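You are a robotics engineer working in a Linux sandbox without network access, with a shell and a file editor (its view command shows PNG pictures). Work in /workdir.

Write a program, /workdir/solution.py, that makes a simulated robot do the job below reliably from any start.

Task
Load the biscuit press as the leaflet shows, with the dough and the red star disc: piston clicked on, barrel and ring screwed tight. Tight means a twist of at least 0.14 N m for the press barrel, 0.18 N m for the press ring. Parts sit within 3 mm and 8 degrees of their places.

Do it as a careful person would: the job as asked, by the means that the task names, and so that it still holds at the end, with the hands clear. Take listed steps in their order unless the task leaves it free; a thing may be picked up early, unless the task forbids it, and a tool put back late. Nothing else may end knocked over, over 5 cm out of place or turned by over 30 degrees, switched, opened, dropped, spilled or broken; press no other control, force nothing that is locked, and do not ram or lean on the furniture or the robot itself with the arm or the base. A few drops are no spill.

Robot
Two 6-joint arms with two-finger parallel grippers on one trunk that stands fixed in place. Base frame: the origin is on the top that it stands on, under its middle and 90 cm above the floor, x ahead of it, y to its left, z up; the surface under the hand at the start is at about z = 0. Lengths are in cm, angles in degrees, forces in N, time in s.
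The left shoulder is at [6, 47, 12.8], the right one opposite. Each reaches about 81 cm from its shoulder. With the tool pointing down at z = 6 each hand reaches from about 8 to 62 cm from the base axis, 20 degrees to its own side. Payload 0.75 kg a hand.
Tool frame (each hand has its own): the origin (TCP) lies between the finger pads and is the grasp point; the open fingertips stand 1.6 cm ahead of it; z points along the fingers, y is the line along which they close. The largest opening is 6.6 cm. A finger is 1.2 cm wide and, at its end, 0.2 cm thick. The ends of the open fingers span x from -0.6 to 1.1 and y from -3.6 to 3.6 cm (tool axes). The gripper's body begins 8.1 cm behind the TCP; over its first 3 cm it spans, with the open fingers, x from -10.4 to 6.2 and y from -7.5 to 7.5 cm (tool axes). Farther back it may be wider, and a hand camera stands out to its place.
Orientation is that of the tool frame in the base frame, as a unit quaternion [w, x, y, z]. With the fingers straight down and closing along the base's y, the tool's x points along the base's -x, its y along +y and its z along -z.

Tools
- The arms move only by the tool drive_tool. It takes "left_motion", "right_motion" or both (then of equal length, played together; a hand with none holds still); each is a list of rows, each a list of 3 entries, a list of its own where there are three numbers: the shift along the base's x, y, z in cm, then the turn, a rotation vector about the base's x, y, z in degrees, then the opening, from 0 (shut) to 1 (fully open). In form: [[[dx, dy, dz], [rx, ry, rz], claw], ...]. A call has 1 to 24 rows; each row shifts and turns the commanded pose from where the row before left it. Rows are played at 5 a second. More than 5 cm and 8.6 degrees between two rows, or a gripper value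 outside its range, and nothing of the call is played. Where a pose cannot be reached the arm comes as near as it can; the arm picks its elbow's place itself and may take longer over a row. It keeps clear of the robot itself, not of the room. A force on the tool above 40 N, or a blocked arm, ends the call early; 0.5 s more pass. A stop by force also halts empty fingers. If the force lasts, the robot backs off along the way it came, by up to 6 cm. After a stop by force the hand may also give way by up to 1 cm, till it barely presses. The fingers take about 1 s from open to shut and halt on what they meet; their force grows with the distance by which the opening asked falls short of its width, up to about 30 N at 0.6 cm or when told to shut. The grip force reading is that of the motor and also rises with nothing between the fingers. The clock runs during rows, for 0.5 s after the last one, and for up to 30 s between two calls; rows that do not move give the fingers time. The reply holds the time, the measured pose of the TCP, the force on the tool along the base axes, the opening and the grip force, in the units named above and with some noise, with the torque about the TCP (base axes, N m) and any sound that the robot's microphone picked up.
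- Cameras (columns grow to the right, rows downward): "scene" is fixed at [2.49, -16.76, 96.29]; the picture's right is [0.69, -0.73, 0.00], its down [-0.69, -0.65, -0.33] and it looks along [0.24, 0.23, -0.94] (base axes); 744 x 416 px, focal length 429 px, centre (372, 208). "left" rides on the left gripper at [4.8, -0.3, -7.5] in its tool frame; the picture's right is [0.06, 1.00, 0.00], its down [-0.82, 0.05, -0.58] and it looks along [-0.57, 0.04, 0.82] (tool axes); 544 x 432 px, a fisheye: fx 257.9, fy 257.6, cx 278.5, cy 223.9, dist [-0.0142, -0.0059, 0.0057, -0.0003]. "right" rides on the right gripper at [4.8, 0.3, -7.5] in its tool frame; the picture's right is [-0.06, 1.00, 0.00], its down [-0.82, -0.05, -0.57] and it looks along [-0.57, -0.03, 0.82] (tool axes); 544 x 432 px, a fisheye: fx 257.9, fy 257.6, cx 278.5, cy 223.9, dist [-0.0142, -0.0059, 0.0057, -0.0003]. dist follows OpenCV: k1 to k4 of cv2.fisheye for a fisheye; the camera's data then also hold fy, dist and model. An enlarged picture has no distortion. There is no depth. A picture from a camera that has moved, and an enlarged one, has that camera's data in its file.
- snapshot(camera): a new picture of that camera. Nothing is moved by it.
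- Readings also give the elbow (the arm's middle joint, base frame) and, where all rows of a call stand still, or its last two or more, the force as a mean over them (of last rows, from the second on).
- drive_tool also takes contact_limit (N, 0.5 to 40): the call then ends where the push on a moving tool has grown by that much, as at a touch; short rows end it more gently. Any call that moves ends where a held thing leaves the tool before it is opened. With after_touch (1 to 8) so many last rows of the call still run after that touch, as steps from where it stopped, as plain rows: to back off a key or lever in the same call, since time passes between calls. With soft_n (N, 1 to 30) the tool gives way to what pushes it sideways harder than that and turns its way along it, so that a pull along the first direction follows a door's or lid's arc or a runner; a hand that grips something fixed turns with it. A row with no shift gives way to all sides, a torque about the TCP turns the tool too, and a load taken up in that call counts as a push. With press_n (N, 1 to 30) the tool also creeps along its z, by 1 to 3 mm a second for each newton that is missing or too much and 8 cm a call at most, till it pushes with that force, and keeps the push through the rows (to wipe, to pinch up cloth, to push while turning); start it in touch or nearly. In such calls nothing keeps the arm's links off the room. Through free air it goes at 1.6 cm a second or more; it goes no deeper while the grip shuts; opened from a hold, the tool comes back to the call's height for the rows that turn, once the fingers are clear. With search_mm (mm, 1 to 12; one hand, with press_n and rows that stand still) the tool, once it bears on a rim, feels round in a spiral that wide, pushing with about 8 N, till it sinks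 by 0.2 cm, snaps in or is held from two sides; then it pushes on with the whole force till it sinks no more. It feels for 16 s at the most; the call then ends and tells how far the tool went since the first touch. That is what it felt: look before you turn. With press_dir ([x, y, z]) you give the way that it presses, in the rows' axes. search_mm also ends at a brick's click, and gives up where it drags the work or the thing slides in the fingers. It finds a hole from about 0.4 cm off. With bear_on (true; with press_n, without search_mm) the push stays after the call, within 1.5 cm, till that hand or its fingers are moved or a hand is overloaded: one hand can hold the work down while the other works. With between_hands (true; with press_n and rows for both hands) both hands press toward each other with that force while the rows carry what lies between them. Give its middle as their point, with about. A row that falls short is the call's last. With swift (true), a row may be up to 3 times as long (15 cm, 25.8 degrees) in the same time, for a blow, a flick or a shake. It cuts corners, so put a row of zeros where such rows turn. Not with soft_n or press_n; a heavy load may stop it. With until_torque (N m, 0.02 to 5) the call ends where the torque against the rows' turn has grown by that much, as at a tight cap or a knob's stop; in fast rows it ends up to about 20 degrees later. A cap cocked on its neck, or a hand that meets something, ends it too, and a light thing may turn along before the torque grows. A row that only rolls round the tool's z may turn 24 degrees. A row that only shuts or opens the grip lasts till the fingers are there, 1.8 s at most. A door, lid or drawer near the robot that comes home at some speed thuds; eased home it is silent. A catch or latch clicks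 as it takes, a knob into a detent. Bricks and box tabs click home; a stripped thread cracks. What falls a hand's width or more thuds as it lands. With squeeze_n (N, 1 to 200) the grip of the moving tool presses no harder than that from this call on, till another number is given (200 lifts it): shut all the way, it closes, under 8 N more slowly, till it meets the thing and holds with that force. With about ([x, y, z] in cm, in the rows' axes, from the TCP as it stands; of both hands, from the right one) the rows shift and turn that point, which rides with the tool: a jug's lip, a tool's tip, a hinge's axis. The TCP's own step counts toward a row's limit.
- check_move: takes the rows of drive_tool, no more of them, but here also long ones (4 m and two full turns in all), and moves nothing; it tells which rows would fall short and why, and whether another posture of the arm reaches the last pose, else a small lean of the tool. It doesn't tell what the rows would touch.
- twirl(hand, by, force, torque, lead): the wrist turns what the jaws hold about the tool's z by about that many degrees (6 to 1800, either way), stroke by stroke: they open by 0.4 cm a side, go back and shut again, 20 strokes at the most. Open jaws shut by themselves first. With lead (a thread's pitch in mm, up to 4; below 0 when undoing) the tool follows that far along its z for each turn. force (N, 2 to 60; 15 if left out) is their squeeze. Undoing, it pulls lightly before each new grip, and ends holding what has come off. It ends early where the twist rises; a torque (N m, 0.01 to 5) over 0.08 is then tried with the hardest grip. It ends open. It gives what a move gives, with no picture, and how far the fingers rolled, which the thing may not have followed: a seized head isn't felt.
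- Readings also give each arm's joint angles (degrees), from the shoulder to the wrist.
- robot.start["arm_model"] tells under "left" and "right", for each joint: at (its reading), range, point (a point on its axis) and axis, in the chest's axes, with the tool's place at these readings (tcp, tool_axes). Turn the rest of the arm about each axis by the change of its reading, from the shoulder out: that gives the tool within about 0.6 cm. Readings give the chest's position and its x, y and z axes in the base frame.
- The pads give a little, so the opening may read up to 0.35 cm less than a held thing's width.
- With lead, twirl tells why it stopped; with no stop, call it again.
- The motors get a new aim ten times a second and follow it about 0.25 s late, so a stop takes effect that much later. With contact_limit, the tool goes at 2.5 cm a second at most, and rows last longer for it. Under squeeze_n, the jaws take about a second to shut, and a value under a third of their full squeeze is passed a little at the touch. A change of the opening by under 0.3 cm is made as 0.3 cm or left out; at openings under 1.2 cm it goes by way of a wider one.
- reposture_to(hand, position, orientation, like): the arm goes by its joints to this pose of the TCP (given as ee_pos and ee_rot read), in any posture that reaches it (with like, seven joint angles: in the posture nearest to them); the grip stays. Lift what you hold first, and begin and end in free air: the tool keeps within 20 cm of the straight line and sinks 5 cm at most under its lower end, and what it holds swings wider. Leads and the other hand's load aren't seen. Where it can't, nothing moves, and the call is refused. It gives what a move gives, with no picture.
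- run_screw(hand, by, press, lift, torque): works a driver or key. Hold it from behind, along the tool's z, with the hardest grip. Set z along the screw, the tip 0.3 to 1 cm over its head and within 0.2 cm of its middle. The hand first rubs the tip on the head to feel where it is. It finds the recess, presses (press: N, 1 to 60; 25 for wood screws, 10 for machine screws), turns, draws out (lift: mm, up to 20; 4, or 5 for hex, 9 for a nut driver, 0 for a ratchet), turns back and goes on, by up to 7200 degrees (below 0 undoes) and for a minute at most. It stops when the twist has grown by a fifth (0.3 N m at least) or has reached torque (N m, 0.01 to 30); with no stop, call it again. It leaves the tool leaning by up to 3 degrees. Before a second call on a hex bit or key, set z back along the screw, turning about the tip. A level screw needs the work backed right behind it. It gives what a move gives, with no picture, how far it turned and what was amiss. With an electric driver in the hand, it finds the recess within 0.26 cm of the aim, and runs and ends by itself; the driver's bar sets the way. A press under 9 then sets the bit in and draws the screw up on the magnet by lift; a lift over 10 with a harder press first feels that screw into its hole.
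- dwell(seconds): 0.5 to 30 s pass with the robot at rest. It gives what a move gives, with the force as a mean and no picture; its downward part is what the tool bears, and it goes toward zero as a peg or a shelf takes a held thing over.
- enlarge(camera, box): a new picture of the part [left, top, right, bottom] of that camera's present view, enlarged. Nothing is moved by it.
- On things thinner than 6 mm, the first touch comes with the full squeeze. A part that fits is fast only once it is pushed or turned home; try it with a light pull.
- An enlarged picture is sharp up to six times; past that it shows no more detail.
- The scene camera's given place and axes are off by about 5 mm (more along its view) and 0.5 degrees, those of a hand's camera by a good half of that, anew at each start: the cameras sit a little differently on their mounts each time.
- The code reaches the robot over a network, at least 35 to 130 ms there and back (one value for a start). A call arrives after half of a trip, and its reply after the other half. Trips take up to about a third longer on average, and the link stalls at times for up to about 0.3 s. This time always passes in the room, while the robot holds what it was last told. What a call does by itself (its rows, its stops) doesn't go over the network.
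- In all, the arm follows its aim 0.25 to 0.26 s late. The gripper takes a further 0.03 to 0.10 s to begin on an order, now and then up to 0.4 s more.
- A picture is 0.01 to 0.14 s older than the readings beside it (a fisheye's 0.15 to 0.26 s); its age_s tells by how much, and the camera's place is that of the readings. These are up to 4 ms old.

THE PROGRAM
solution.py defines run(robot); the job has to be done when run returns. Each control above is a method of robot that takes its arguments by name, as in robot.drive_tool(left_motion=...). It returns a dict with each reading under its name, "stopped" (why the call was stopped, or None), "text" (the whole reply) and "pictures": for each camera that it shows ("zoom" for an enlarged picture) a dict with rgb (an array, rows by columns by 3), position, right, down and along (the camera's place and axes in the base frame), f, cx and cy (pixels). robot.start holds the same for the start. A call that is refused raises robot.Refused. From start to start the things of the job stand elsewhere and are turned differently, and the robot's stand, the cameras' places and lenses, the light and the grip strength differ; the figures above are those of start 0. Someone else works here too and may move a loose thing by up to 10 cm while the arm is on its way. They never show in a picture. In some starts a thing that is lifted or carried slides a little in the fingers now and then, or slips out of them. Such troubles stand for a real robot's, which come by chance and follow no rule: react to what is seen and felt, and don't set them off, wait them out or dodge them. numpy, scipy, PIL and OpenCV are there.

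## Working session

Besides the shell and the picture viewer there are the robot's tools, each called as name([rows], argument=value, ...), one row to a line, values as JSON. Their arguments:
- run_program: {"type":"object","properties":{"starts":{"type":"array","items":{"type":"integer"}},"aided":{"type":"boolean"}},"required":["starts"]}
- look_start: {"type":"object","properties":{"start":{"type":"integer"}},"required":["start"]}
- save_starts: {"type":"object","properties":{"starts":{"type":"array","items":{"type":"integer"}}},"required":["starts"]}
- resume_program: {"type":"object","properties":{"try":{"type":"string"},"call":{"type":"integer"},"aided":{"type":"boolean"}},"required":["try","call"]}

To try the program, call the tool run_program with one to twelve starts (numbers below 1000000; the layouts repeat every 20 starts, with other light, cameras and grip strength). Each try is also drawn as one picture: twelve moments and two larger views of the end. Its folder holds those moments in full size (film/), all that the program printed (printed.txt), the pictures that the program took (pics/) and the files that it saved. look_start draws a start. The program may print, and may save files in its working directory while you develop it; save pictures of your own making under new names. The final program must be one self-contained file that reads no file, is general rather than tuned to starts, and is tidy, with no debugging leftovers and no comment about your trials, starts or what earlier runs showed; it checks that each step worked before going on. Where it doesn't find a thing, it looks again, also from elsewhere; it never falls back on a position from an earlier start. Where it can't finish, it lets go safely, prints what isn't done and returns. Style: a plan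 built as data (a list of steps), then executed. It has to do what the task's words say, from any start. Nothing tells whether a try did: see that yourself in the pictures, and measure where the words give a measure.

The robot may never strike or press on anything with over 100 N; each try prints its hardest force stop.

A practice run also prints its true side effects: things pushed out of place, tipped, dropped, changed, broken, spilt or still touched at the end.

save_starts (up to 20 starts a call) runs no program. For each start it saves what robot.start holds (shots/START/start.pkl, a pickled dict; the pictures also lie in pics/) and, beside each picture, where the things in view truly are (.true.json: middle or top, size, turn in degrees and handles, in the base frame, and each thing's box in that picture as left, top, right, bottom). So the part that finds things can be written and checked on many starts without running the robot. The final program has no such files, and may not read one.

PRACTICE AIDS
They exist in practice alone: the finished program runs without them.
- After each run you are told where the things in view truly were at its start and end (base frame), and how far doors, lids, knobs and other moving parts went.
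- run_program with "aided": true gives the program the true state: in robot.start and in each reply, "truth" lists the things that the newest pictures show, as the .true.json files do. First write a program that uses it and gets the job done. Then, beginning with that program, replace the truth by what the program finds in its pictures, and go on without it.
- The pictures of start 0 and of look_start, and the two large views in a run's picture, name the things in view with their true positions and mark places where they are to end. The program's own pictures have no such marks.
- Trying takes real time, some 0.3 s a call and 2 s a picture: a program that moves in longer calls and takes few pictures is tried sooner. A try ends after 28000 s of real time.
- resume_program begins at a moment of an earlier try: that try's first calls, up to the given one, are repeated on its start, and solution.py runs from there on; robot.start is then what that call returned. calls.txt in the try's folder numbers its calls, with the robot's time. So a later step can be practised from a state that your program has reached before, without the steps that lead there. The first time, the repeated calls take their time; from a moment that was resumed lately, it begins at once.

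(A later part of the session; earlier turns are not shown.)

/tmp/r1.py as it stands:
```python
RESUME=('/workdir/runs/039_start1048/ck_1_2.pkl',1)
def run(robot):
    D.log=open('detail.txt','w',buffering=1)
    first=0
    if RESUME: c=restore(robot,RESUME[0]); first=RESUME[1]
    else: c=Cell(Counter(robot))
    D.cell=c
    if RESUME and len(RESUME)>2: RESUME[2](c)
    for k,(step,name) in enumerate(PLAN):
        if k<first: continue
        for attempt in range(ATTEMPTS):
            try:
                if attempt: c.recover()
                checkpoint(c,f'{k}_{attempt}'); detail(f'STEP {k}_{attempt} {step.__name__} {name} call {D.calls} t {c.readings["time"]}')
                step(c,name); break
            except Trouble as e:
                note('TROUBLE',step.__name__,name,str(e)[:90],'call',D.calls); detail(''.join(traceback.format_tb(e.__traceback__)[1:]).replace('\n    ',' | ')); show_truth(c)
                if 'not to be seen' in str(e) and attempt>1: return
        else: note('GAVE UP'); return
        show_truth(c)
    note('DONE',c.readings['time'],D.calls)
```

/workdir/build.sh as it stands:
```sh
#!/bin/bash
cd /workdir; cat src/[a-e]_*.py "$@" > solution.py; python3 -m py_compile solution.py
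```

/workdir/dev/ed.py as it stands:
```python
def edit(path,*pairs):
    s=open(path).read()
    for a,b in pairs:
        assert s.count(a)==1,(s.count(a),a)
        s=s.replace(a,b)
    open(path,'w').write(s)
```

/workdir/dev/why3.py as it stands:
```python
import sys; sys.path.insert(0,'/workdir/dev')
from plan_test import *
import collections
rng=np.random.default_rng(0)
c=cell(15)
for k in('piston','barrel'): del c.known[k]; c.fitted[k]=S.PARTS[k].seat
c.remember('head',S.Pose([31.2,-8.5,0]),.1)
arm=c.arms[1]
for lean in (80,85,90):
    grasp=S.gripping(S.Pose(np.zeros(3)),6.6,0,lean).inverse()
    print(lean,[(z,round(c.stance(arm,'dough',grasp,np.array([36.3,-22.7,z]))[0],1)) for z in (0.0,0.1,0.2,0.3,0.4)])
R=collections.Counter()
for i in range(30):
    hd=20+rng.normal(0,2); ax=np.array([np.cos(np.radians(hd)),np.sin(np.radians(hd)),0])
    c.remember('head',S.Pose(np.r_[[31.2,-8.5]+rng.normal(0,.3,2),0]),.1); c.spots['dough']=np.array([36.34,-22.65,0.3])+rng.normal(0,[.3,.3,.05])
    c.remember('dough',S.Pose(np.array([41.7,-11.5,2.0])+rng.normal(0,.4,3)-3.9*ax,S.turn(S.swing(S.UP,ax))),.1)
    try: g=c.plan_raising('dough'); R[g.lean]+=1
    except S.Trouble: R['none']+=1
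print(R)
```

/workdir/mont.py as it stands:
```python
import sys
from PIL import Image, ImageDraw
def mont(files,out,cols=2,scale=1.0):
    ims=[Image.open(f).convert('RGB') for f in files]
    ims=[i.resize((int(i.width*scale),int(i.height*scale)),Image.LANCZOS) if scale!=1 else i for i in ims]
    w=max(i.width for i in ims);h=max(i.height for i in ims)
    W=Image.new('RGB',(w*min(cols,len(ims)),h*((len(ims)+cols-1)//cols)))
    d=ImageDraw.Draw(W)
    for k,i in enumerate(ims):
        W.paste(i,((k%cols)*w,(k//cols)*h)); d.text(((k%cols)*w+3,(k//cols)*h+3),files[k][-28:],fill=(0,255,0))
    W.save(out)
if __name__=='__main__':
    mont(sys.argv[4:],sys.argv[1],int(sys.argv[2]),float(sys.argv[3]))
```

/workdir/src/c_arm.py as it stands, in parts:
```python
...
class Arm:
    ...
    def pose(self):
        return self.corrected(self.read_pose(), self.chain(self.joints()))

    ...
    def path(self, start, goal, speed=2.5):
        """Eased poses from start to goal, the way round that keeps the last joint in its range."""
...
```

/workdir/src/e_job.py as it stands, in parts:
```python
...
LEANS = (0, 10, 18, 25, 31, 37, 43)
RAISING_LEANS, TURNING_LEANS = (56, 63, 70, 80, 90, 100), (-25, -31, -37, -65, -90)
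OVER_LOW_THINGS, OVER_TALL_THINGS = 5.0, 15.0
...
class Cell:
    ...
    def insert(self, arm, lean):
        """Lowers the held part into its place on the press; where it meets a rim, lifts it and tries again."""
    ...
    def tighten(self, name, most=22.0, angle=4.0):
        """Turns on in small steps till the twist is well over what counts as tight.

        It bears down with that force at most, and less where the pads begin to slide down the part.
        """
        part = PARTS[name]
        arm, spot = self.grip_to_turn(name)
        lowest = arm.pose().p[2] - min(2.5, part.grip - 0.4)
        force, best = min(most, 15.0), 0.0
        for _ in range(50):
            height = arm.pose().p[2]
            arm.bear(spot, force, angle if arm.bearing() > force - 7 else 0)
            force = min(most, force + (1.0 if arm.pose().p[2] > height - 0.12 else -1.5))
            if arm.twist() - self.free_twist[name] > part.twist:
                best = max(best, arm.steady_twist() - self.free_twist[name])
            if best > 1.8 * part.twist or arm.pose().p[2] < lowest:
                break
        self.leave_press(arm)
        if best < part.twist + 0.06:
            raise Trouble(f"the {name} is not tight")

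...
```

```bash
cd /workdir; ls runs/049_start4017 | head; wc -l runs/049_start4017/calls.txt; tail -330 runs/049_start4017/calls.txt | cut -c1-200 | awk 'NR%6==0' | head -70
```

```text
calls.txt
film
film.png
pics
printed.txt
solution.py
1106 runs/049_start4017/calls.txt
782 896.8 s drive_tool
788 901.5 s drive_tool
794 906.2 s drive_tool
800 910.9 s drive_tool
806 915.6 s drive_tool
812 920.3 s drive_tool
818 925.0 s drive_tool
824 929.7 s drive_tool
830 935.9 s drive_tool
836 948.2 s drive_tool
842 961.7 s enlarge
848 968.8 s drive_tool
854 979.9 s drive_tool
860 988.3 s drive_tool
866 992.3 s drive_tool
872 998.5 s drive_tool
878 1003.1 s drive_tool
884 1007.8 s drive_tool
890 1012.5 s drive_tool
896 1017.2 s drive_tool
902 1021.9 s drive_tool
908 1026.5 s drive_tool
914 1031.2 s drive_tool
920 1035.9 s drive_tool
926 1041.4 s drive_tool
932 1052.1 s drive_tool
938 1064.7 s reposture_to
944 1074.8 s drive_tool
950 1080.8 s drive_tool
956 1094.5 s drive_tool
962 1098.4 s drive_tool
968 1103.7 s drive_tool
974 1109.3 s drive_tool
980 1114.0 s drive_tool
986 1118.7 s drive_tool
992 1123.3 s drive_tool
998 1128.0 s drive_tool
1004 1132.7 s drive_tool
1010 1137.4 s drive_tool
1016 1142.2 s drive_tool
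1022 1146.9 s drive_tool
1028 1153.0 s drive_tool
1034 1164.5 s drive_tool
1040 1179.2 s drive_tool
1046 1185.5 s drive_tool
1052 1192.2 s drive_tool
1058 1204.2 s enlarge
1064 1209.7 s drive_tool
1070 1214.4 s drive_tool
1076 1219.0 s drive_tool
1082 1224.4 s dwell
1088 1230.2 s dwell
1094 1235.9 s drive_tool
1100 1246.2 s drive_tool
1106 1260.2 s reposture_to
```

```bash
cd /workdir; cat > /tmp/e1.py <<'EOF'
import sys; sys.path.insert(0,'/workdir/dev')
from ed import edit
edit('/workdir/src/e_job.py',
 ("(56, 63, 70, 80, 90, 100)","(56, 63, 70, 80, 85, 90, 100)"),
 ("        for _ in range(50):\n            height = arm.pose().p[2]","        for _ in range(round(200 / angle)):\n            height = arm.pose().p[2]"))
EOF
python3 /tmp/e1.py; diff -r src old/c10b; ./build.sh exp/dbg.py exp/r1.py; cd /tmp; time python3 /workdir/dev/why3.py; time python3 /workdir/dev/mc.py 100 dough:lie barrel:lie
```

```text
diff -r src/e_job.py old/c10b/e_job.py
21c21
< RAISING_LEANS, TURNING_LEANS = (56, 63, 70, 80, 85, 90, 100), (-25, -31, -37, -65, -90)
---
> RAISING_LEANS, TURNING_LEANS = (56, 63, 70, 80, 90, 100), (-25, -31, -37, -65, -90)
705c705
<         for _ in range(round(200 / angle)):
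---
>         for _ in range(50):
80 [(0.0, np.float64(0.6)), (0.1, np.float64(0.6)), (0.2, np.float64(0.6)), (0.3, np.float64(0.6)), (0.4, np.float64(0.6))]
85 [(0.0, np.float64(7.5)), (0.1, np.float64(6.8)), (0.2, np.float64(6.2)), (0.3, np.float64(5.6)), (0.4, np.float64(5.0))]
90 [(0.0, np.float64(109.0)), (0.1, np.float64(108.4)), (0.2, np.float64(108.1)), (0.3, np.float64(108.1)), (0.4, np.float64(9.4))]
Counter({85: 21, 80: 8, 90: 1})
   none 14 [ 17. -10.   2.] [-0.4  0.9 -0. ] press [18.5  0.5]
dough:lie {80: 30, 63: 23, 56: 18, 70: 23, 'none': 1, 85: 5} cost [12. 18. 29.] 1.1s each
   none 2 [25. -2.  3.] [-0.9  0.5  0. ] press [18. -5.]
   none 18 [35. -8.  3.] [-0.6  0.8  0. ] press [25.6 -4.8]
barrel:lie {100: 39, 70: 3, 90: 19, 56: 20, 63: 12, 85: 4, 'none': 2, 80: 1} cost [12. 18. 23.] 0.9s each
real	0m33.432s
user	0m28.776s
sys	0m0.226s

real	3m21.531s
user	3m11.757s
sys	0m0.394s
```

```bash
cd /workdir
mkdir -p old/c11a; cp src/* old/c11a/; cat dr.sh; head -c 1500 exp/dbg.py
```

```text
#!/bin/bash
for d in /workdir/runs/$1*; do echo "== $(basename $d)"; grep -E "^DROP|^TROUBLE|   find|withdraw|set_down|^DONE|^GAVE" $d/detail.txt | grep -v "on purpose\|barrel: err.*dough: err\|  File" | sed 's/TROUBLE put_on/  T/; s/stopped in row.*left the tool.*call/LEFT call/' | cut -c1-${2:-130}; done


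# ======================= development add-on (not in the final build)
import pickle, time, traceback
np.set_printoptions(precision=2,suppress=True,linewidth=200)
class D: n=0; calls=0; tag=''; cell=None; log=None; stops=None
def note(*a): print(*a); print(*a,file=D.log)
def detail(*a): print(*a,file=D.log)
def overlay(camera,shape,fit,blockers=()):
    im=camera.tones.astype('u1').copy()
    _,px,n,_=shown_edges(camera,shape,fit.pose,blockers,7)
    if len(px):
        o,w=edge_peaks(camera,px,n,4); k=(w*np.exp(-.5*o**2)).max(1)
        for q,kk in zip(px,k): cv2.circle(im,tuple(np.round(q).astype(int)),1,(0,255,0) if kk>.3 else (255,0,255),-1)
    return im
_find_shape=find_shape
def find_shape(camera,shape,guesses,reach,spread,blockers=(),**k):
    fit=_find_shape(camera,shape,guesses,reach,spread,blockers,**k); D.n+=1; guess=guesses[0]
    who=traceback.extract_stack()[-2].name
    if who=='measure': who=traceback.extract_stack()[-3].name.strip('<>')
    cv2.imwrite(f'o{D.n:03d}_{who}.jpg',overlay(camera,shape,fit,blockers)[...,::-1])
    detail(f'   [{D.n}] {who} mid',fit.pose.at(shape.middle),'moved',fit.pose.at(shape.middle)-guess.at(shape.middle),'tilt',np.degrees(fit.pose.axis[:2]),'match %.2f seen %.2f'%(fit.match,fit.seen))
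    return fit
class Counter:
    def __init__(s,robot): s.r=robot; s.start=robot.start; s.Refused=robot.Refused
    def __getattr__(s,k):
        def f(**a):
            D.calls+=1; r=getattr(s.r,k)(**a)
            if k=='drive_tool':
       
```

run_program(starts=[4015,4017], aided=true)

```text
start 4015: the program ran to its end; ended at 972 s after 853 calls; force stops 0; side effects: none; picture: runs/051_start4015/film.png
truly, at the start (base frame, cm): biscuit press head middle [30.5, -8.6, 4.4], turned 70.0 degrees; dough roll middle [36.0, -23.2, 4.3], turned -90.0 degrees; star disc middle [26.0, -23.2, 1.9], turned -90.0 degrees; press piston middle [29.3, 10.4, 1.3], turned -109.0 degrees; press barrel middle [38.2, 14.1, 6.4], turned -91.0 degrees; press ring middle [28.3, 18.8, 1.3], turned -91.0 degrees; press parts tray middle [33.2, 14.2, 0.6], turned -91.0 degrees; press disc tray middle [31.0, -28.0, 0.7], turned -90.0 degrees; flower disc middle [26.0, -32.8, 1.9], turned -90.0 degrees; biscuit press leaflet middle [59.5, 1.3, 13.3], turned -81.0 degrees; bar disc middle [36.0, -32.8, 1.9], turned -90.0 degrees
truly, at the end (base frame, cm): biscuit press head middle [30.7, -8.5, 4.4], turned 22.0 degrees; dough roll middle [30.6, -8.4, 13.2], turned 16.0 degrees; star disc middle [30.7, -8.5, 17.9], turned -92.0 degrees; press piston middle [30.7, -8.5, 8.4], turned -159.0 degrees; press barrel middle [30.7, -8.5, 12.0], turned 20.0 degrees; press ring middle [30.7, -8.5, 17.8], turned 87.0 degrees; flower disc middle [26.0, -32.8, 1.9], turned -90.0 degrees; bar disc middle [35.8, -33.6, 1.9], turned -84.0 degrees; press disc tray middle [31.0, -28.0, 0.7], turned -90.0 degrees; press parts tray middle [33.2, 14.2, 0.6], turned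 -91.0 degrees
   TEXT 111 ['heard: snap']
   tighten barrel free 0.06 n 13 N 16.7 T 0.298 0.261 0.290 0.333
   TEXT 430 ['heard: thud', 'stopped in row 8 (right hand): the held thing left the tool; the commanded pose is now the measured one']
TROUBLE put_on dough stopped in row 8 (right hand): the held thing left the tool; the commanded pose is now the call 430
   find dough: err 0.5 at [31.1, -29.0, 2.4] tilt 90
   set_down -> ok
   tighten ring free 0.05 n 3 N 7.8 T 0.381
DONE 972.1 853

start 4017: the program ran to its end; ended at 924 s after 802 calls; force stops 0; side effects: none; picture: runs/051_start4017/film.png
truly, at the start (base frame, cm): biscuit press head middle [22.7, 0.1, 4.4], turned -128.0 degrees; dough roll middle [35.5, -20.1, 4.3], turned 7.0 degrees; star disc middle [25.8, -18.2, 1.9], turned -90.0 degrees; press piston middle [28.6, 13.7, 1.3], turned 62.0 degrees; press barrel middle [36.0, 19.3, 6.4], turned -87.0 degrees; press ring middle [24.0, 24.4, 1.3], turned 108.0 degrees; press parts tray middle [31.0, 19.1, 0.6], turned -87.0 degrees; press disc tray middle [30.8, -23.0, 0.7], turned -90.0 degrees; bar disc middle [35.7, -27.9, 1.9], turned -90.0 degrees; flower disc middle [25.7, -27.8, 1.9], turned -90.0 degrees; biscuit press leaflet middle [63.5, 7.7, 13.3], turned -94.0 degrees
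truly, at the end (base frame, cm): biscuit press head middle [20.5, -1.3, 4.4], turned 60.0 degrees; dough roll middle [20.7, -1.5, 13.2], turned 7.0 degrees; star disc middle [20.5, -1.4, 17.9], turned -114.0 degrees; press piston middle [20.5, -1.4, 8.4], turned -147.0 degrees; press barrel middle [20.5, -1.4, 12.0], turned -160.0 degrees; press ring middle [20.5, -1.4, 17.8], turned -133.0 degrees; flower disc middle [25.7, -27.8, 1.9], turned -90.0 degrees; bar disc middle [35.7, -27.9, 1.9], turned -90.0 degrees; press disc tray middle [30.8, -23.0, 0.7], turned -90.0 degrees; press parts tray middle [30.9, 19.1, 0.6], turned -87.0 degrees
   set_down -> ok
   TEXT 181 ['heard: snap']
   tighten barrel free 0.04 n 7 N 19.5 T 0.185 0.289 0.311
   tighten ring free 0.06 n 6 N 6.1 T 0.358 0.504
DONE 924.3 802
```

```bash
cd /workdir; ./build.sh; awk 'length>120' solution.py | wc -l; wc -l solution.py; grep -nE "truth|open\(|pickle|imwrite|imread|import " solution.py; mkdir -p old/final052; cp solution.py old/final052/
```

```text
0
1601 solution.py
1:from collections import namedtuple
2:from contextlib import suppress
3:from itertools import product
5:import cv2
6:import numpy as np
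7:from scipy.ndimage import gaussian_filter1d, maximum_filter
8:from scipy.spatial.transform import Rotation
```

run_program(starts=[5000,5001,5002,5003,5004,5005,5006,5007,5008,5009])

```text
start 5000: the program ran to its end; ended at 842 s after 697 calls; force stops 0; side effects: none; picture: runs/052_start5000/film.png
truly, at the start (base frame, cm): biscuit press head middle [22.4, -5.9, 4.4], turned -99.0 degrees; dough roll middle [32.5, -17.3, 4.3], turned -34.0 degrees; star disc middle [26.0, -18.2, 1.9], turned -90.0 degrees; press piston middle [24.5, 14.5, 1.3], turned 100.0 degrees; press barrel middle [36.1, 19.9, 6.4], turned -89.0 degrees; press ring middle [27.5, 23.1, 1.3], turned -107.0 degrees; press disc tray middle [31.0, -23.0, 0.7], turned -90.0 degrees; bar disc middle [36.0, -27.8, 1.9], turned -90.0 degrees; flower disc middle [26.0, -27.8, 1.9], turned -90.0 degrees; press parts tray middle [31.1, 19.8, 0.6], turned -89.0 degrees; biscuit press leaflet middle [59.2, 11.5, 13.3], turned -88.0 degrees
truly, at the end (base frame, cm): biscuit press head middle [22.6, -5.4, 4.4], turned -153.0 degrees; dough roll middle [22.5, -5.4, 13.2], turned -54.0 degrees; star disc middle [22.7, -5.4, 17.9], turned -132.0 degrees; press piston middle [22.6, -5.4, 8.4], turned 49.0 degrees; press barrel middle [22.6, -5.4, 12.0], turned 5.0 degrees; press ring middle [22.6, -5.4, 17.8], turned 11.0 degrees; flower disc middle [26.0, -27.8, 1.9], turned -90.0 degrees; bar disc middle [36.0, -27.8, 1.9], turned -90.0 degrees; press disc tray middle [31.0, -23.0, 0.7], turned -90.0 degrees; press parts tray middle [31.1, 19.8, 0.6], turned -89.0 degrees
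The press is loaded.

start 5001: the program ran to its end; ended at 950 s after 833 calls; force stops 0; side effects: none; picture: runs/052_start5001/film.png
truly, at the start (base frame, cm): biscuit press head middle [13.9, -2.2, 4.4], turned -75.0 degrees; dough roll middle [22.3, -18.2, 4.3], turned 18.0 degrees; star disc middle [16.0, -18.2, 1.9], turned -90.0 degrees; press piston middle [20.2, 16.2, 1.3], turned 17.0 degrees; press barrel middle [28.1, 21.6, 6.4], turned -102.0 degrees; press ring middle [17.7, 25.0, 1.3], turned -170.0 degrees; biscuit press leaflet middle [50.2, 8.4, 13.3], turned -92.0 degrees; press parts tray middle [23.2, 22.6, 0.6], turned -102.0 degrees; bar disc middle [26.0, -27.8, 1.9], turned -90.0 degrees; press disc tray middle [21.0, -23.0, 0.7], turned -90.0 degrees; flower disc middle [16.0, -27.8, 1.9], turned -90.0 degrees; chopping board middle [55.0, -37.0, 0.7], turned 90.0 degrees
truly, at the end (base frame, cm): biscuit press head middle [13.6, 0.0, 4.4], turned 136.0 degrees; dough roll middle [13.6, 0.1, 13.2], turned -19.0 degrees; star disc middle [13.6, 0.0, 17.9], turned -139.0 degrees; press piston middle [13.6, 0.0, 8.4], turned -105.0 degrees; press barrel middle [13.6, 0.0, 12.0], turned -151.0 degrees; press ring middle [13.6, 0.0, 17.8], turned -66.0 degrees; bar disc middle [26.0, -27.8, 1.9], turned -90.0 degrees; flower disc middle [16.0, -27.8, 1.9], turned -90.0 degrees; press disc tray middle [21.0, -23.0, 0.7], turned -90.0 degrees; press parts tray middle [23.2, 22.6, 0.6], turned -102.0 degrees; chopping board middle [55.0, -37.0, 0.7], turned 90.0 degrees; biscuit press leaflet middle [50.2, 8.4, 13.3], turned -92.0 degrees
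The press is loaded.

start 5002: the program ran to its end; ended at 1254 s after 989 calls; force stops 2, the hardest at 65 N; side effects: none; picture: runs/052_start5002/film.png
truly, at the start (base frame, cm): biscuit press head middle [18.0, -4.9, 4.4], turned 51.0 degrees; dough roll middle [24.3, -25.7, 4.3], turned -4.0 degrees; star disc middle [16.0, -23.2, 1.9], turned -90.0 degrees; press piston middle [20.2, 11.9, 1.3], turned 11.0 degrees; press barrel middle [27.3, 17.2, 6.4], turned -70.0 degrees; press ring middle [16.4, 18.1, 1.3], turned -70.0 degrees; biscuit press leaflet middle [50.3, 5.9, 13.3], turned -80.0 degrees; press parts tray middle [22.6, 15.5, 0.6], turned -70.0 degrees; bar disc middle [26.0, -32.8, 1.9], turned -90.0 degrees; press disc tray middle [21.0, -28.0, 0.7], turned -90.0 degrees; flower disc middle [16.0, -32.8, 1.9], turned -90.0 degrees; chopping board middle [55.0, -42.0, 0.7], turned 90.0 degrees
truly, at the end (base frame, cm): biscuit press head middle [15.2, -23.1, 5.7], turned 8.0 degrees; dough roll middle [15.2, -23.3, 14.6], turned 6.0 degrees; star disc middle [15.2, -23.1, 19.3], turned -95.0 degrees; press barrel middle [15.1, -23.1, 13.4], turned 163.0 degrees; press ring middle [16.4, 18.0, 1.3], turned -70.0 degrees; bar disc middle [26.0, -32.8, 1.9], turned -90.0 degrees; flower disc middle [16.0, -32.8, 1.9], turned -90.0 degrees; press disc tray middle [21.0, -28.0, 0.7], turned -90.0 degrees; press parts tray middle [22.6, 15.5, 0.6], turned -70.0 degrees; chopping board middle [55.0, -42.0, 0.7], turned 90.0 degrees; biscuit press leaflet middle [50.3, 5.9, 13.3], turned -80.0 degrees
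put on the piston: the piston is not where it was
put on the barrel: stopped in row 3 (left hand): the held thing left the tool; the commanded pose is now the measured one
put on the disc: the disc does not sit right
put on the disc: the head is not where it was
put on the disc: stopped in row 7 (right hand): the force on the tool passed its limit at 60 N (the readings are from after the stop); the commanded pose is now the measured one
put on the disc: stopped in row 3 (right hand): the force on the tool passed its limit at 65 N (the readings are from after the stop); the commanded pose is now the measured one
put on the disc: the head is not to be seen
put on the disc: the head is not to be seen
put on the disc: the head is not to be seen
put on the disc: the head is not to be seen
Not done: put on the disc, put on the ring, screw the ring, hold and tighten the ring, clear away the hands

start 5003: the program ran to its end; ended at 865 s after 709 calls; force stops 0; side effects: none; picture: runs/052_start5003/film.png
truly, at the start (base frame, cm): biscuit press head middle [18.4, 0.6, 4.4], turned 19.0 degrees; dough roll middle [29.5, -13.9, 4.3], turned -43.0 degrees; star disc middle [21.0, -13.2, 1.9], turned -90.0 degrees; press piston middle [25.0, 18.0, 1.3], turned 3.0 degrees; press barrel middle [30.8, 24.8, 6.4], turned -82.0 degrees; press ring middle [18.6, 29.4, 1.3], turned -65.0 degrees; bar disc middle [31.0, -22.8, 1.9], turned -90.0 degrees; press disc tray middle [26.0, -18.0, 0.7], turned -90.0 degrees; flower disc middle [21.0, -22.8, 1.9], turned -90.0 degrees; press parts tray middle [25.9, 24.1, 0.6], turned -82.0 degrees; biscuit press leaflet middle [60.3, 11.2, 13.3], turned -89.0 degrees; chopping board middle [60.0, -32.0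, 0.7], turned 90.0 degrees
truly, at the end (base frame, cm): biscuit press head middle [19.5, 1.0, 4.4], turned -97.0 degrees; dough roll middle [19.3, 1.0, 13.2], turned -35.0 degrees; star disc middle [19.5, 1.0, 17.9], turned -97.0 degrees; press piston middle [19.5, 1.0, 8.4], turned -176.0 degrees; press barrel middle [19.5, 1.0, 12.0], turned -51.0 degrees; press ring middle [19.5, 1.0, 17.8], turned 53.0 degrees; flower disc middle [21.0, -22.8, 1.9], turned -90.0 degrees; bar disc middle [31.0, -22.8, 1.9], turned -90.0 degrees; press parts tray middle [25.8, 24.3, 0.6], turned -83.0 degrees; press disc tray middle [26.0, -18.0, 0.7], turned -90.0 degrees; chopping board middle [60.0, -32.0, 0.7], turned 90.0 degrees
The press is loaded.

start 5004: the program ran to its end; ended at 826 s after 690 calls; force stops 0; side effects: none; picture: runs/052_start5004/film.png
truly, at the start (base frame, cm): biscuit press head middle [22.7, -3.4, 4.4], turned -21.0 degrees; dough roll middle [23.9, -17.6, 4.3], turned 177.0 degrees; star disc middle [16.0, -18.2, 1.9], turned -90.0 degrees; press piston middle [12.6, 16.3, 1.3], turned -125.0 degrees; press barrel middle [25.6, 19.2, 6.4], turned -99.0 degrees; press ring middle [18.8, 26.4, 1.3], turned 0.0 degrees; biscuit press leaflet middle [45.1, 11.1, 13.3], turned -93.0 degrees; press parts tray middle [20.7, 20.0, 0.6], turned -99.0 degrees; bar disc middle [26.0, -27.8, 1.9], turned -90.0 degrees; press disc tray middle [21.0, -23.0, 0.7], turned -90.0 degrees; flower disc middle [16.0, -27.8, 1.9], turned -90.0 degrees; chopping board middle [55.0, -37.0, 0.7], turned 90.0 degrees
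truly, at the end (base frame, cm): biscuit press head middle [23.3, -3.7, 4.4], turned -62.0 degrees; dough roll middle [23.3, -3.6, 13.2], turned 171.0 degrees; star disc middle [23.3, -3.7, 17.9], turned -107.0 degrees; press piston middle [23.2, -3.7, 8.4], turned -160.0 degrees; press barrel middle [23.2, -3.7, 12.0], turned 22.0 degrees; press ring middle [23.2, -3.7, 17.8], turned -165.0 degrees; bar disc middle [26.0, -27.8, 1.9], turned -90.0 degrees; flower disc middle [16.0, -27.8, 1.9], turned -90.0 degrees; press disc tray middle [21.0, -23.0, 0.7], turned -90.0 degrees; press parts tray middle [20.7, 20.0, 0.6], turned -99.0 degrees; biscuit press leaflet middle [45.1, 11.1, 13.3], turned -93.0 degrees; chopping board middle [55.0, -37.0, 0.7], turned 90.0 degrees
The press is loaded.

start 5005: the program ran to its end; ended at 901 s after 866 calls; force stops 0; side effects: none; picture: runs/052_start5005/film.png
truly, at the start (base frame, cm): biscuit press head middle [18.0, 0.9, 4.4], turned 111.0 degrees; dough roll middle [27.9, -14.6, 4.3], turned -112.0 degrees; star disc middle [21.0, -13.2, 1.9], turned -90.0 degrees; press piston middle [20.4, 18.3, 1.3], turned -34.0 degrees; press barrel middle [31.8, 26.2, 6.4], turned -86.0 degrees; press ring middle [21.5, 30.0, 1.3], turned -86.0 degrees; press disc tray middle [26.0, -18.0, 0.7], turned -90.0 degrees; bar disc middle [31.0, -22.8, 1.9], turned -90.0 degrees; press parts tray middle [26.8, 25.9, 0.6], turned -86.0 degrees; flower disc middle [21.0, -22.8, 1.9], turned -90.0 degrees; biscuit press leaflet middle [57.3, 11.7, 13.3], turned -91.0 degrees
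truly, at the end (base frame, cm): biscuit press head middle [18.1, 1.1, 4.4], turned 26.0 degrees; dough roll middle [17.9, 1.2, 13.2], turned -147.0 degrees; star disc middle [18.0, 1.1, 17.9], turned -134.0 degrees; press piston middle [18.0, 1.1, 8.4], turned -131.0 degrees; press barrel middle [18.0, 1.1, 12.0], turned -28.0 degrees; press ring middle [18.0, 1.1, 17.8], turned -20.0 degrees; flower disc middle [21.0, -22.8, 1.9], turned -90.0 degrees; bar disc middle [31.0, -22.8, 1.9], turned -90.0 degrees; press parts tray middle [26.8, 25.9, 0.6], turned -86.0 degrees; press disc tray middle [26.0, -18.0, 0.7], turned -90.0 degrees; chopping board middle [60.0, -32.0, 0.7], turned 90.0 degrees; biscuit press leaflet middle [57.3, 11.7, 13.3], turned -91.0 degrees
The press is loaded.

start 5006: the program ran to its end; ended at 875 s after 718 calls; force stops 0; side effects: none; picture: runs/052_start5006/film.png
truly, at the start (base frame, cm): biscuit press head middle [19.7, -4.3, 4.4], turned 17.0 degrees; dough roll middle [31.4, -27.6, 4.3], turned -89.0 degrees; star disc middle [21.1, -22.1, 1.9], turned -103.0 degrees; press piston middle [20.6, 12.3, 1.3], turned -17.0 degrees; press barrel middle [31.0, 14.0, 6.4], turned -90.0 degrees; press ring middle [22.0, 20.3, 1.3], turned 143.0 degrees; biscuit press leaflet middle [53.7, 8.6, 13.3], turned -91.0 degrees; press parts tray middle [26.0, 14.0, 0.6], turned -90.0 degrees; bar disc middle [28.7, -33.6, 1.9], turned -103.0 degrees; press disc tray middle [24.9, -27.8, 0.7], turned -103.0 degrees; flower disc middle [19.0, -31.4, 1.9], turned -103.0 degrees; chopping board middle [60.0, -42.0, 0.7], turned 90.0 degrees
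truly, at the end (base frame, cm): biscuit press head middle [19.9, -3.6, 4.4], turned -36.0 degrees; dough roll middle [20.0, -3.5, 13.2], turned -91.0 degrees; star disc middle [19.8, -3.6, 17.9], turned -130.0 degrees; press piston middle [19.9, -3.6, 8.4], turned -81.0 degrees; press barrel middle [19.9, -3.6, 12.0], turned 17.0 degrees; press ring middle [19.9, -3.6, 17.8], turned -79.0 degrees; bar disc middle [28.7, -33.6, 1.9], turned -103.0 degrees; flower disc middle [19.0, -31.4, 1.9], turned -103.0 degrees; press disc tray middle [24.9, -27.8, 0.7], turned -103.0 degrees; press parts tray middle [25.9, 14.2, 0.6], turned -90.0 degrees; biscuit press leaflet middle [53.7, 8.6, 13.3], turned -91.0 degrees; chopping board middle [60.0, -42.0, 0.7], turned 90.0 degrees
The press is loaded.

start 5007: the program ran to its end; ended at 906 s after 760 calls; force stops 0; side effects: none; picture: runs/052_start5007/film.png
truly, at the start (base frame, cm): biscuit press head middle [23.2, 2.7, 4.4], turned 46.0 degrees; dough roll middle [27.9, -13.0, 4.3], turned 121.0 degrees; star disc middle [21.1, -12.9, 1.9], turned -97.0 degrees; press piston middle [25.9, 19.5, 1.3], turned -10.0 degrees; press barrel middle [32.5, 25.7, 6.4], turned -87.0 degrees; press ring middle [22.3, 29.7, 1.3], turned -87.0 degrees; press parts tray middle [27.5, 25.4, 0.6], turned -87.0 degrees; biscuit press leaflet middle [51.9, 14.5, 13.3], turned -85.0 degrees; press disc tray middle [25.5, -18.2, 0.7], turned -97.0 degrees; bar disc middle [29.9, -23.6, 1.9], turned -97.0 degrees; flower disc middle [20.0, -22.4, 1.9], turned -97.0 degrees
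truly, at the end (base frame, cm): biscuit press head middle [23.7, 2.5, 4.4], turned 168.0 degrees; dough roll middle [23.7, 2.6, 13.2], turned -57.0 degrees; star disc middle [23.6, 2.6, 17.9], turned 73.0 degrees; press barrel middle [23.7, 2.5, 12.0], turned 167.0 degrees; press ring middle [23.7, 2.5, 17.8], turned -133.0 degrees; bar disc middle [29.9, -23.6, 1.9], turned -97.0 degrees; flower disc middle [20.0, -22.4, 1.9], turned -97.0 degrees; press parts tray middle [27.5, 25.4, 0.6], turned -87.0 degrees; press disc tray middle [25.5, -18.3, 0.7], turned -97.0 degrees; biscuit press leaflet middle [51.9, 14.5, 13.3], turned -85.0 degrees; chopping board middle [60.0, -32.0, 0.7], turned 90.0 degrees
put on the dough: the dough is not where it was
put on the ring: the ring is not where it was
The press is loaded.

start 5008: the program ran to its end; ended at 820 s after 673 calls; force stops 0; side effects: none; picture: runs/052_start5008/film.png
truly, at the start (base frame, cm): biscuit press head middle [24.2, -9.9, 4.4], turned 41.0 degrees; dough roll middle [36.0, -23.2, 4.3], turned -90.0 degrees; star disc middle [26.0, -23.2, 1.9], turned -90.0 degrees; press piston middle [33.9, 8.2, 1.3], turned 35.0 degrees; press barrel middle [38.8, 14.8, 6.4], turned -96.0 degrees; press ring middle [29.3, 20.3, 1.3], turned -96.0 degrees; press parts tray middle [33.8, 15.3, 0.6], turned -96.0 degrees; bar disc middle [36.0, -32.8, 1.9], turned -90.0 degrees; flower disc middle [26.0, -32.8, 1.9], turned -90.0 degrees; press disc tray middle [31.0, -28.0, 0.7], turned -90.0 degrees; biscuit press leaflet middle [65.9, 4.2, 13.3], turned -99.0 degrees; chopping board middle [65.0, -42.0, 0.7], turned 90.0 degrees
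truly, at the end (base frame, cm): biscuit press head middle [23.8, -9.7, 4.4], turned 16.0 degrees; dough roll middle [23.6, -9.8, 13.2], turned -74.0 degrees; star disc middle [23.7, -9.7, 17.9], turned -86.0 degrees; press piston middle [23.7, -9.7, 8.4], turned -62.0 degrees; press barrel middle [23.7, -9.7, 12.0], turned 32.0 degrees; press ring middle [23.7, -9.7, 17.8], turned 76.0 degrees; flower disc middle [26.0, -32.8, 1.9], turned -90.0 degrees; bar disc middle [36.0, -32.8, 1.9], turned -90.0 degrees; press disc tray middle [31.0, -28.0, 0.7], turned -90.0 degrees; press parts tray middle [34.2, 15.0, 0.6], turned -95.0 degrees
The press is loaded.

start 5009: the program ran to its end; ended at 907 s after 812 calls; force stops 0; side effects: none; picture: runs/052_start5009/film.png
truly, at the start (base frame, cm): biscuit press head middle [27.3, 1.2, 4.4], turned 129.0 degrees; dough roll middle [29.7, -15.2, 4.3], turned -167.0 degrees; star disc middle [20.8, -14.2, 1.9], turned -81.0 degrees; press piston middle [21.0, 19.5, 1.3], turned -90.0 degrees; press barrel middle [31.0, 24.0, 6.4], turned -90.0 degrees; press ring middle [21.0, 28.5, 1.3], turned -90.0 degrees; biscuit press leaflet middle [51.3, 16.2, 13.3], turned -95.0 degrees; press parts tray middle [26.0, 24.0, 0.6], turned -90.0 degrees; bar disc middle [32.2, -22.1, 1.9], turned -81.0 degrees; press disc tray middle [26.5, -18.2, 0.7], turned -81.0 degrees; flower disc middle [22.4, -23.7, 1.9], turned -81.0 degrees; chopping board middle [60.0, -32.0, 0.7], turned 90.0 degrees
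truly, at the end (base frame, cm): biscuit press head middle [26.7, 2.2, 4.4], turned -155.0 degrees; dough roll middle [26.8, 2.1, 13.2], turned -25.0 degrees; star disc middle [26.7, 2.1, 17.9], turned 49.0 degrees; press piston middle [26.7, 2.2, 8.4], turned 42.0 degrees; press barrel middle [26.7, 2.2, 12.0], turned 144.0 degrees; press ring middle [26.7, 2.2, 17.8], turned 167.0 degrees; flower disc middle [22.4, -23.7, 1.9], turned -81.0 degrees; bar disc middle [32.2, -22.1, 1.9], turned -81.0 degrees; press parts tray middle [26.0, 24.0, 0.6], turned -90.0 degrees; press disc tray middle [26.5, -18.2, 0.7], turned -81.0 degrees; biscuit press leaflet middle [51.3, 16.2, 13.3], turned -95.0 degrees; chopping board middle [60.0, -32.0, 0.7], turned 90.0 degrees
The press is loaded.
```

View /workdir/runs/052_start5002/film.png

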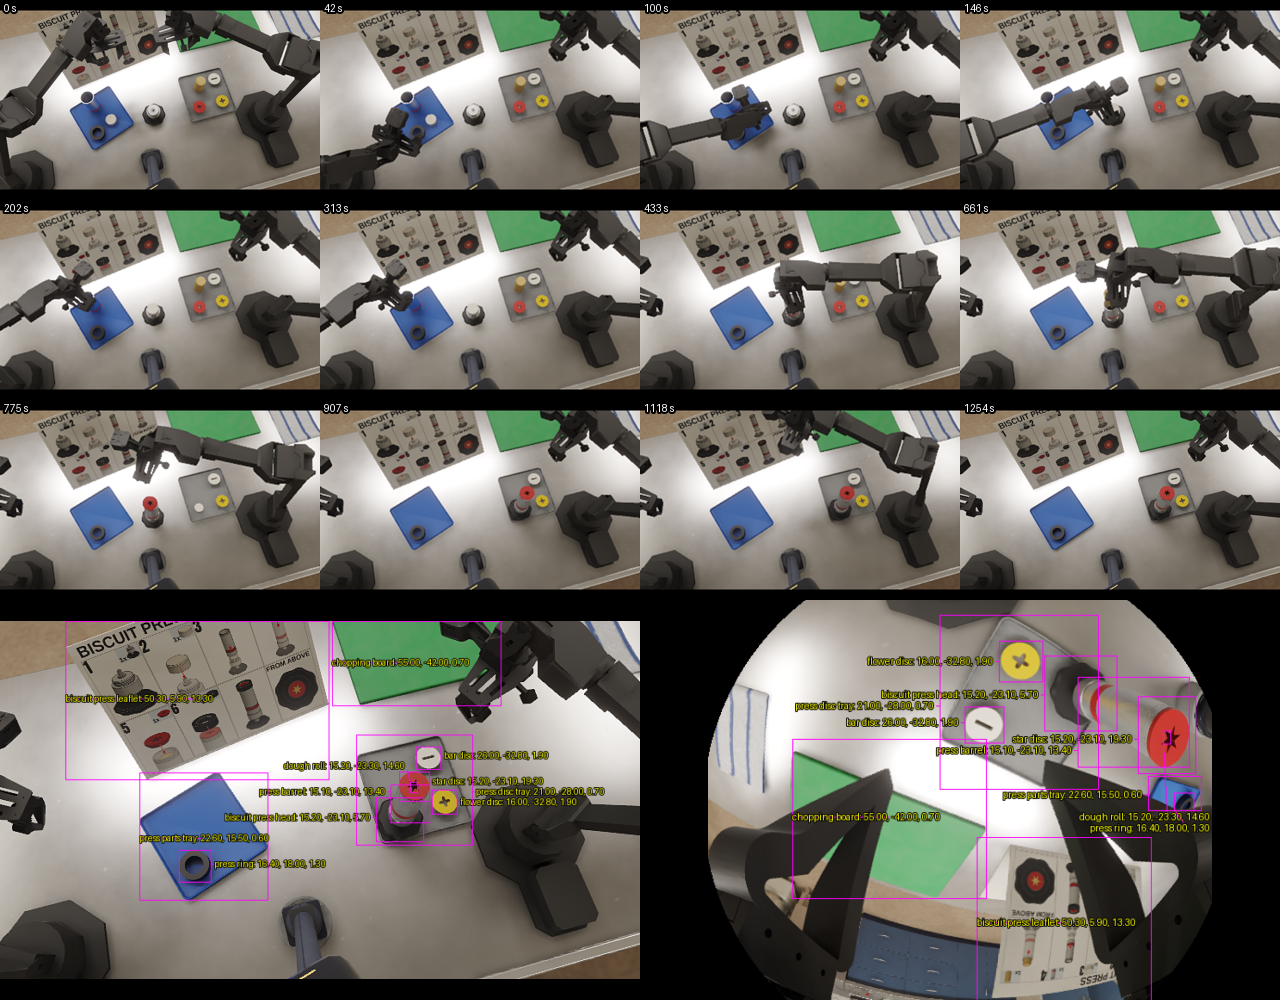

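```bash
cd /workdir; ls runs/052_start5002/pics | wc -l; ls runs/052_start5002/pics | grep png | tr '\n' ' '; grep -v drive_tool runs/052_start5002/calls.txt | awk '{printf "%s:%s ", $1,$4}' | tail -c 1800
```

```text
442
000_left.png 000_right.png 000_scene.png 003_zoom.png 006_zoom.png 009_left.png 012_zoom.png 013_zoom.png 014_zoom.png 019_right.png 021_zoom.png 022_zoom.png 023_zoom.png 030_left.png 032_zoom.png 037_zoom.png 045_zoom.png 052_left.png 055_zoom.png 056_zoom.png 059_zoom.png 066_zoom.png 081_zoom.png 087_zoom.png 093_zoom.png 094_zoom.png 1002_left.png 1006_right.png 1009_right.png 1012_right.png 1014_zoom.png 1015_zoom.png 1017_right.png 1021_left.png 1024_left.png 1026_zoom.png 1027_zoom.png 1028_zoom.png 1029_zoom.png 1030_zoom.png 1031_zoom.png 1033_left.png 1036_right.png 1039_zoom.png 1040_zoom.png 1041_zoom.png 1045_left.png 128_zoom.png 137_zoom.png 142_zoom.png 143_zoom.png 167_zoom.png 174_zoom.png 192_zoom.png 207_left.png 209_zoom.png 212_zoom.png 218_zoom.png 240_zoom.png 246_zoom.png 253_zoom.png 269_zoom.png 275_zoom.png 282_zoom.png 297_zoom.png 302_zoom.png 305_zoom.png 306_zoom.png 342_zoom.png 352_zoom.png 360_zoom.png 361_zoom.png 403_zoom.png 411_zoom.png 412_zoom.png 446_zoom.png 453_zoom.png 454_zoom.png 486_zoom.png 494_zoom.png 498_zoom.png 499_zoom.png 550_zoom.png 555_zoom.png 568_zoom.png 573_zoom.png 578_zoom.png 579_zoom.png 595_zoom.png 620_zoom.png 625_zoom.png 631_zoom.png 641_zoom.png 646_zoom.png 650_zoom.png 651_zoom.png 672_zoom.png 677_right.png 680_right.png 685_left.png 692_right.png 694_zoom.png 695_zoom.png 696_zoom.png 697_zoom.png 701_right.png 703_zoom.png 704_zoom.png 705_zoom.png 706_zoom.png 708_right.png 710_right.png 714_left.png 716_left.png 718_left.png 721_right.png 727_left.png 732_zoom.png 733_zoom.png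 737_zoom.png 743_zoom.png 761_zoom.png 765_zoom.png 783_right.png 785_zoom.png 786_zoom.png 789_right.png 791_zoom.png 792_zoom.png 793_zoom.png 795_right.png 799_left.png 804_right.png 807_right.png 809_zoom.png 810_zoom.png 812_right.png 814_right.png 818_left.png 821_left.png 823_zoom.png 824_zoom.png 825_zoom.png 826_zoom.png 827_zoom.png 828_zoom.png 830_left.png 833_right.png 836_zoom.png 837_zoom.png 838_zoom.png 843_left.png 848_right.png 851_right.png 853_zoom.png 854_zoom.png 855_zoom.png 856_zoom.png 858_right.png 862_left.png 866_right.png 870_right.png 872_zoom.png 873_zoom.png 874_zoom.png 877_right.png 879_zoom.png 880_zoom.png 881_zoom.png 883_right.png 887_left.png 890_left.png 892_zoom.png 893_zoom.png 894_zoom.png 895_zoom.png 896_zoom.png 897_zoom.png 899_left.png 902_right.png 904_zoom.png 905_zoom.png 906_zoom.png 912_left.png 917_right.png 919_zoom.png 920_zoom.png 923_right.png 925_zoom.png 926_zoom.png 927_zoom.png 929_right.png 933_left.png 938_right.png 941_right.png 943_zoom.png 944_zoom.png 946_right.png 948_zoom.png 951_right.png 955_left.png 957_left.png 959_zoom.png 960_zoom.png 961_zoom.png 962_zoom.png 963_zoom.png 964_zoom.png 967_left.png 971_right.png 973_zoom.png 974_zoom.png 975_zoom.png 980_left.png 985_right.png 988_right.png 990_zoom.png 991_zoom.png 992_zoom.png 996_right.png 998_zoom.png snapshot 630:snapshot 635:snapshot 641:snapshot 643:enlarge 644:enlarge 645:enlarge 646:enlarge 650:snapshot 652:enlarge 653:enlarge 654:enlarge 655:enlarge 657:snapshot 659:snapshot 663:snapshot 665:snapshot 667:snapshot 670:snapshot 675:snapshot 680:enlarge 681:enlarge 685:enlarge 691:enlarge 709:enlarge 713:enlarge 730:snapshot 732:enlarge 733:enlarge 736:snapshot 738:enlarge 739:enlarge 740:enlarge 742:snapshot 746:snapshot 750:snapshot 753:snapshot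 755:enlarge 756:enlarge 758:snapshot 760:snapshot 764:snapshot 767:snapshot 769:enlarge 770:enlarge 771:enlarge 772:enlarge 773:enlarge 774:enlarge 776:snapshot 779:snapshot 781:enlarge 782:enlarge 783:enlarge 788:snapshot 793:snapshot 796:snapshot 798:enlarge 799:enlarge 800:enlarge 801:enlarge 803:snapshot 807:snapshot 811:snapshot 814:snapshot 816:enlarge 817:enlarge 818:enlarge 821:snapshot 823:enlarge 824:enlarge 825:enlarge 827:snapshot 831:snapshot 834:snapshot 836:enlarge 837:enlarge 838:enlarge 839:enlarge 840:enlarge 841:enlarge 843:snapshot 846:snapshot 848:enlarge 849:enlarge 850:enlarge 855:snapshot 860:snapshot 862:enlarge 863:enlarge 866:snapshot 868:enlarge 869:enlarge 870:enlarge 872:snapshot 876:snapshot 881:snapshot 884:snapshot 886:enlarge 887:enlarge 889:snapshot 891:enlarge 893:snapshot 897:snapshot 899:snapshot 901:enlarge 902:enlarge 903:enlarge 904:enlarge 905:enlarge 906:enlarge 909:snapshot 913:snapshot 915:enlarge 916:enlarge 917:enlarge 922:snapshot 927:snapshot 930:snapshot 932:enlarge 933:enlarge 934:enlarge 937:snapshot 939:enlarge 943:snapshot 947:snapshot 950:snapshot 953:snapshot 955:enlarge 956:enlarge 958:snapshot 962:snapshot 965:snapshot 967:enlarge 968:enlarge 969:enlarge 970:enlarge 971:enlarge 972:enlarge 974:snapshot 977:snapshot 979:enlarge 980:enlarge 981:enlarge 985:snapshot 
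```

```bash
cd /workdir; P=runs/052_start5002/pics; python3 mont.py /tmp/m1.png 4 0.6 $P/620_zoom.png $P/625_zoom.png $P/631_zoom.png $P/641_zoom.png $P/646_zoom.png $P/650_zoom.png $P/651_zoom.png $P/672_zoom.png $P/732_zoom.png $P/733_zoom.png $P/737_zoom.png $P/743_zoom.png $P/761_zoom.png $P/765_zoom.png $P/783_right.png $P/785_zoom.png
```

```text
(no output)
```

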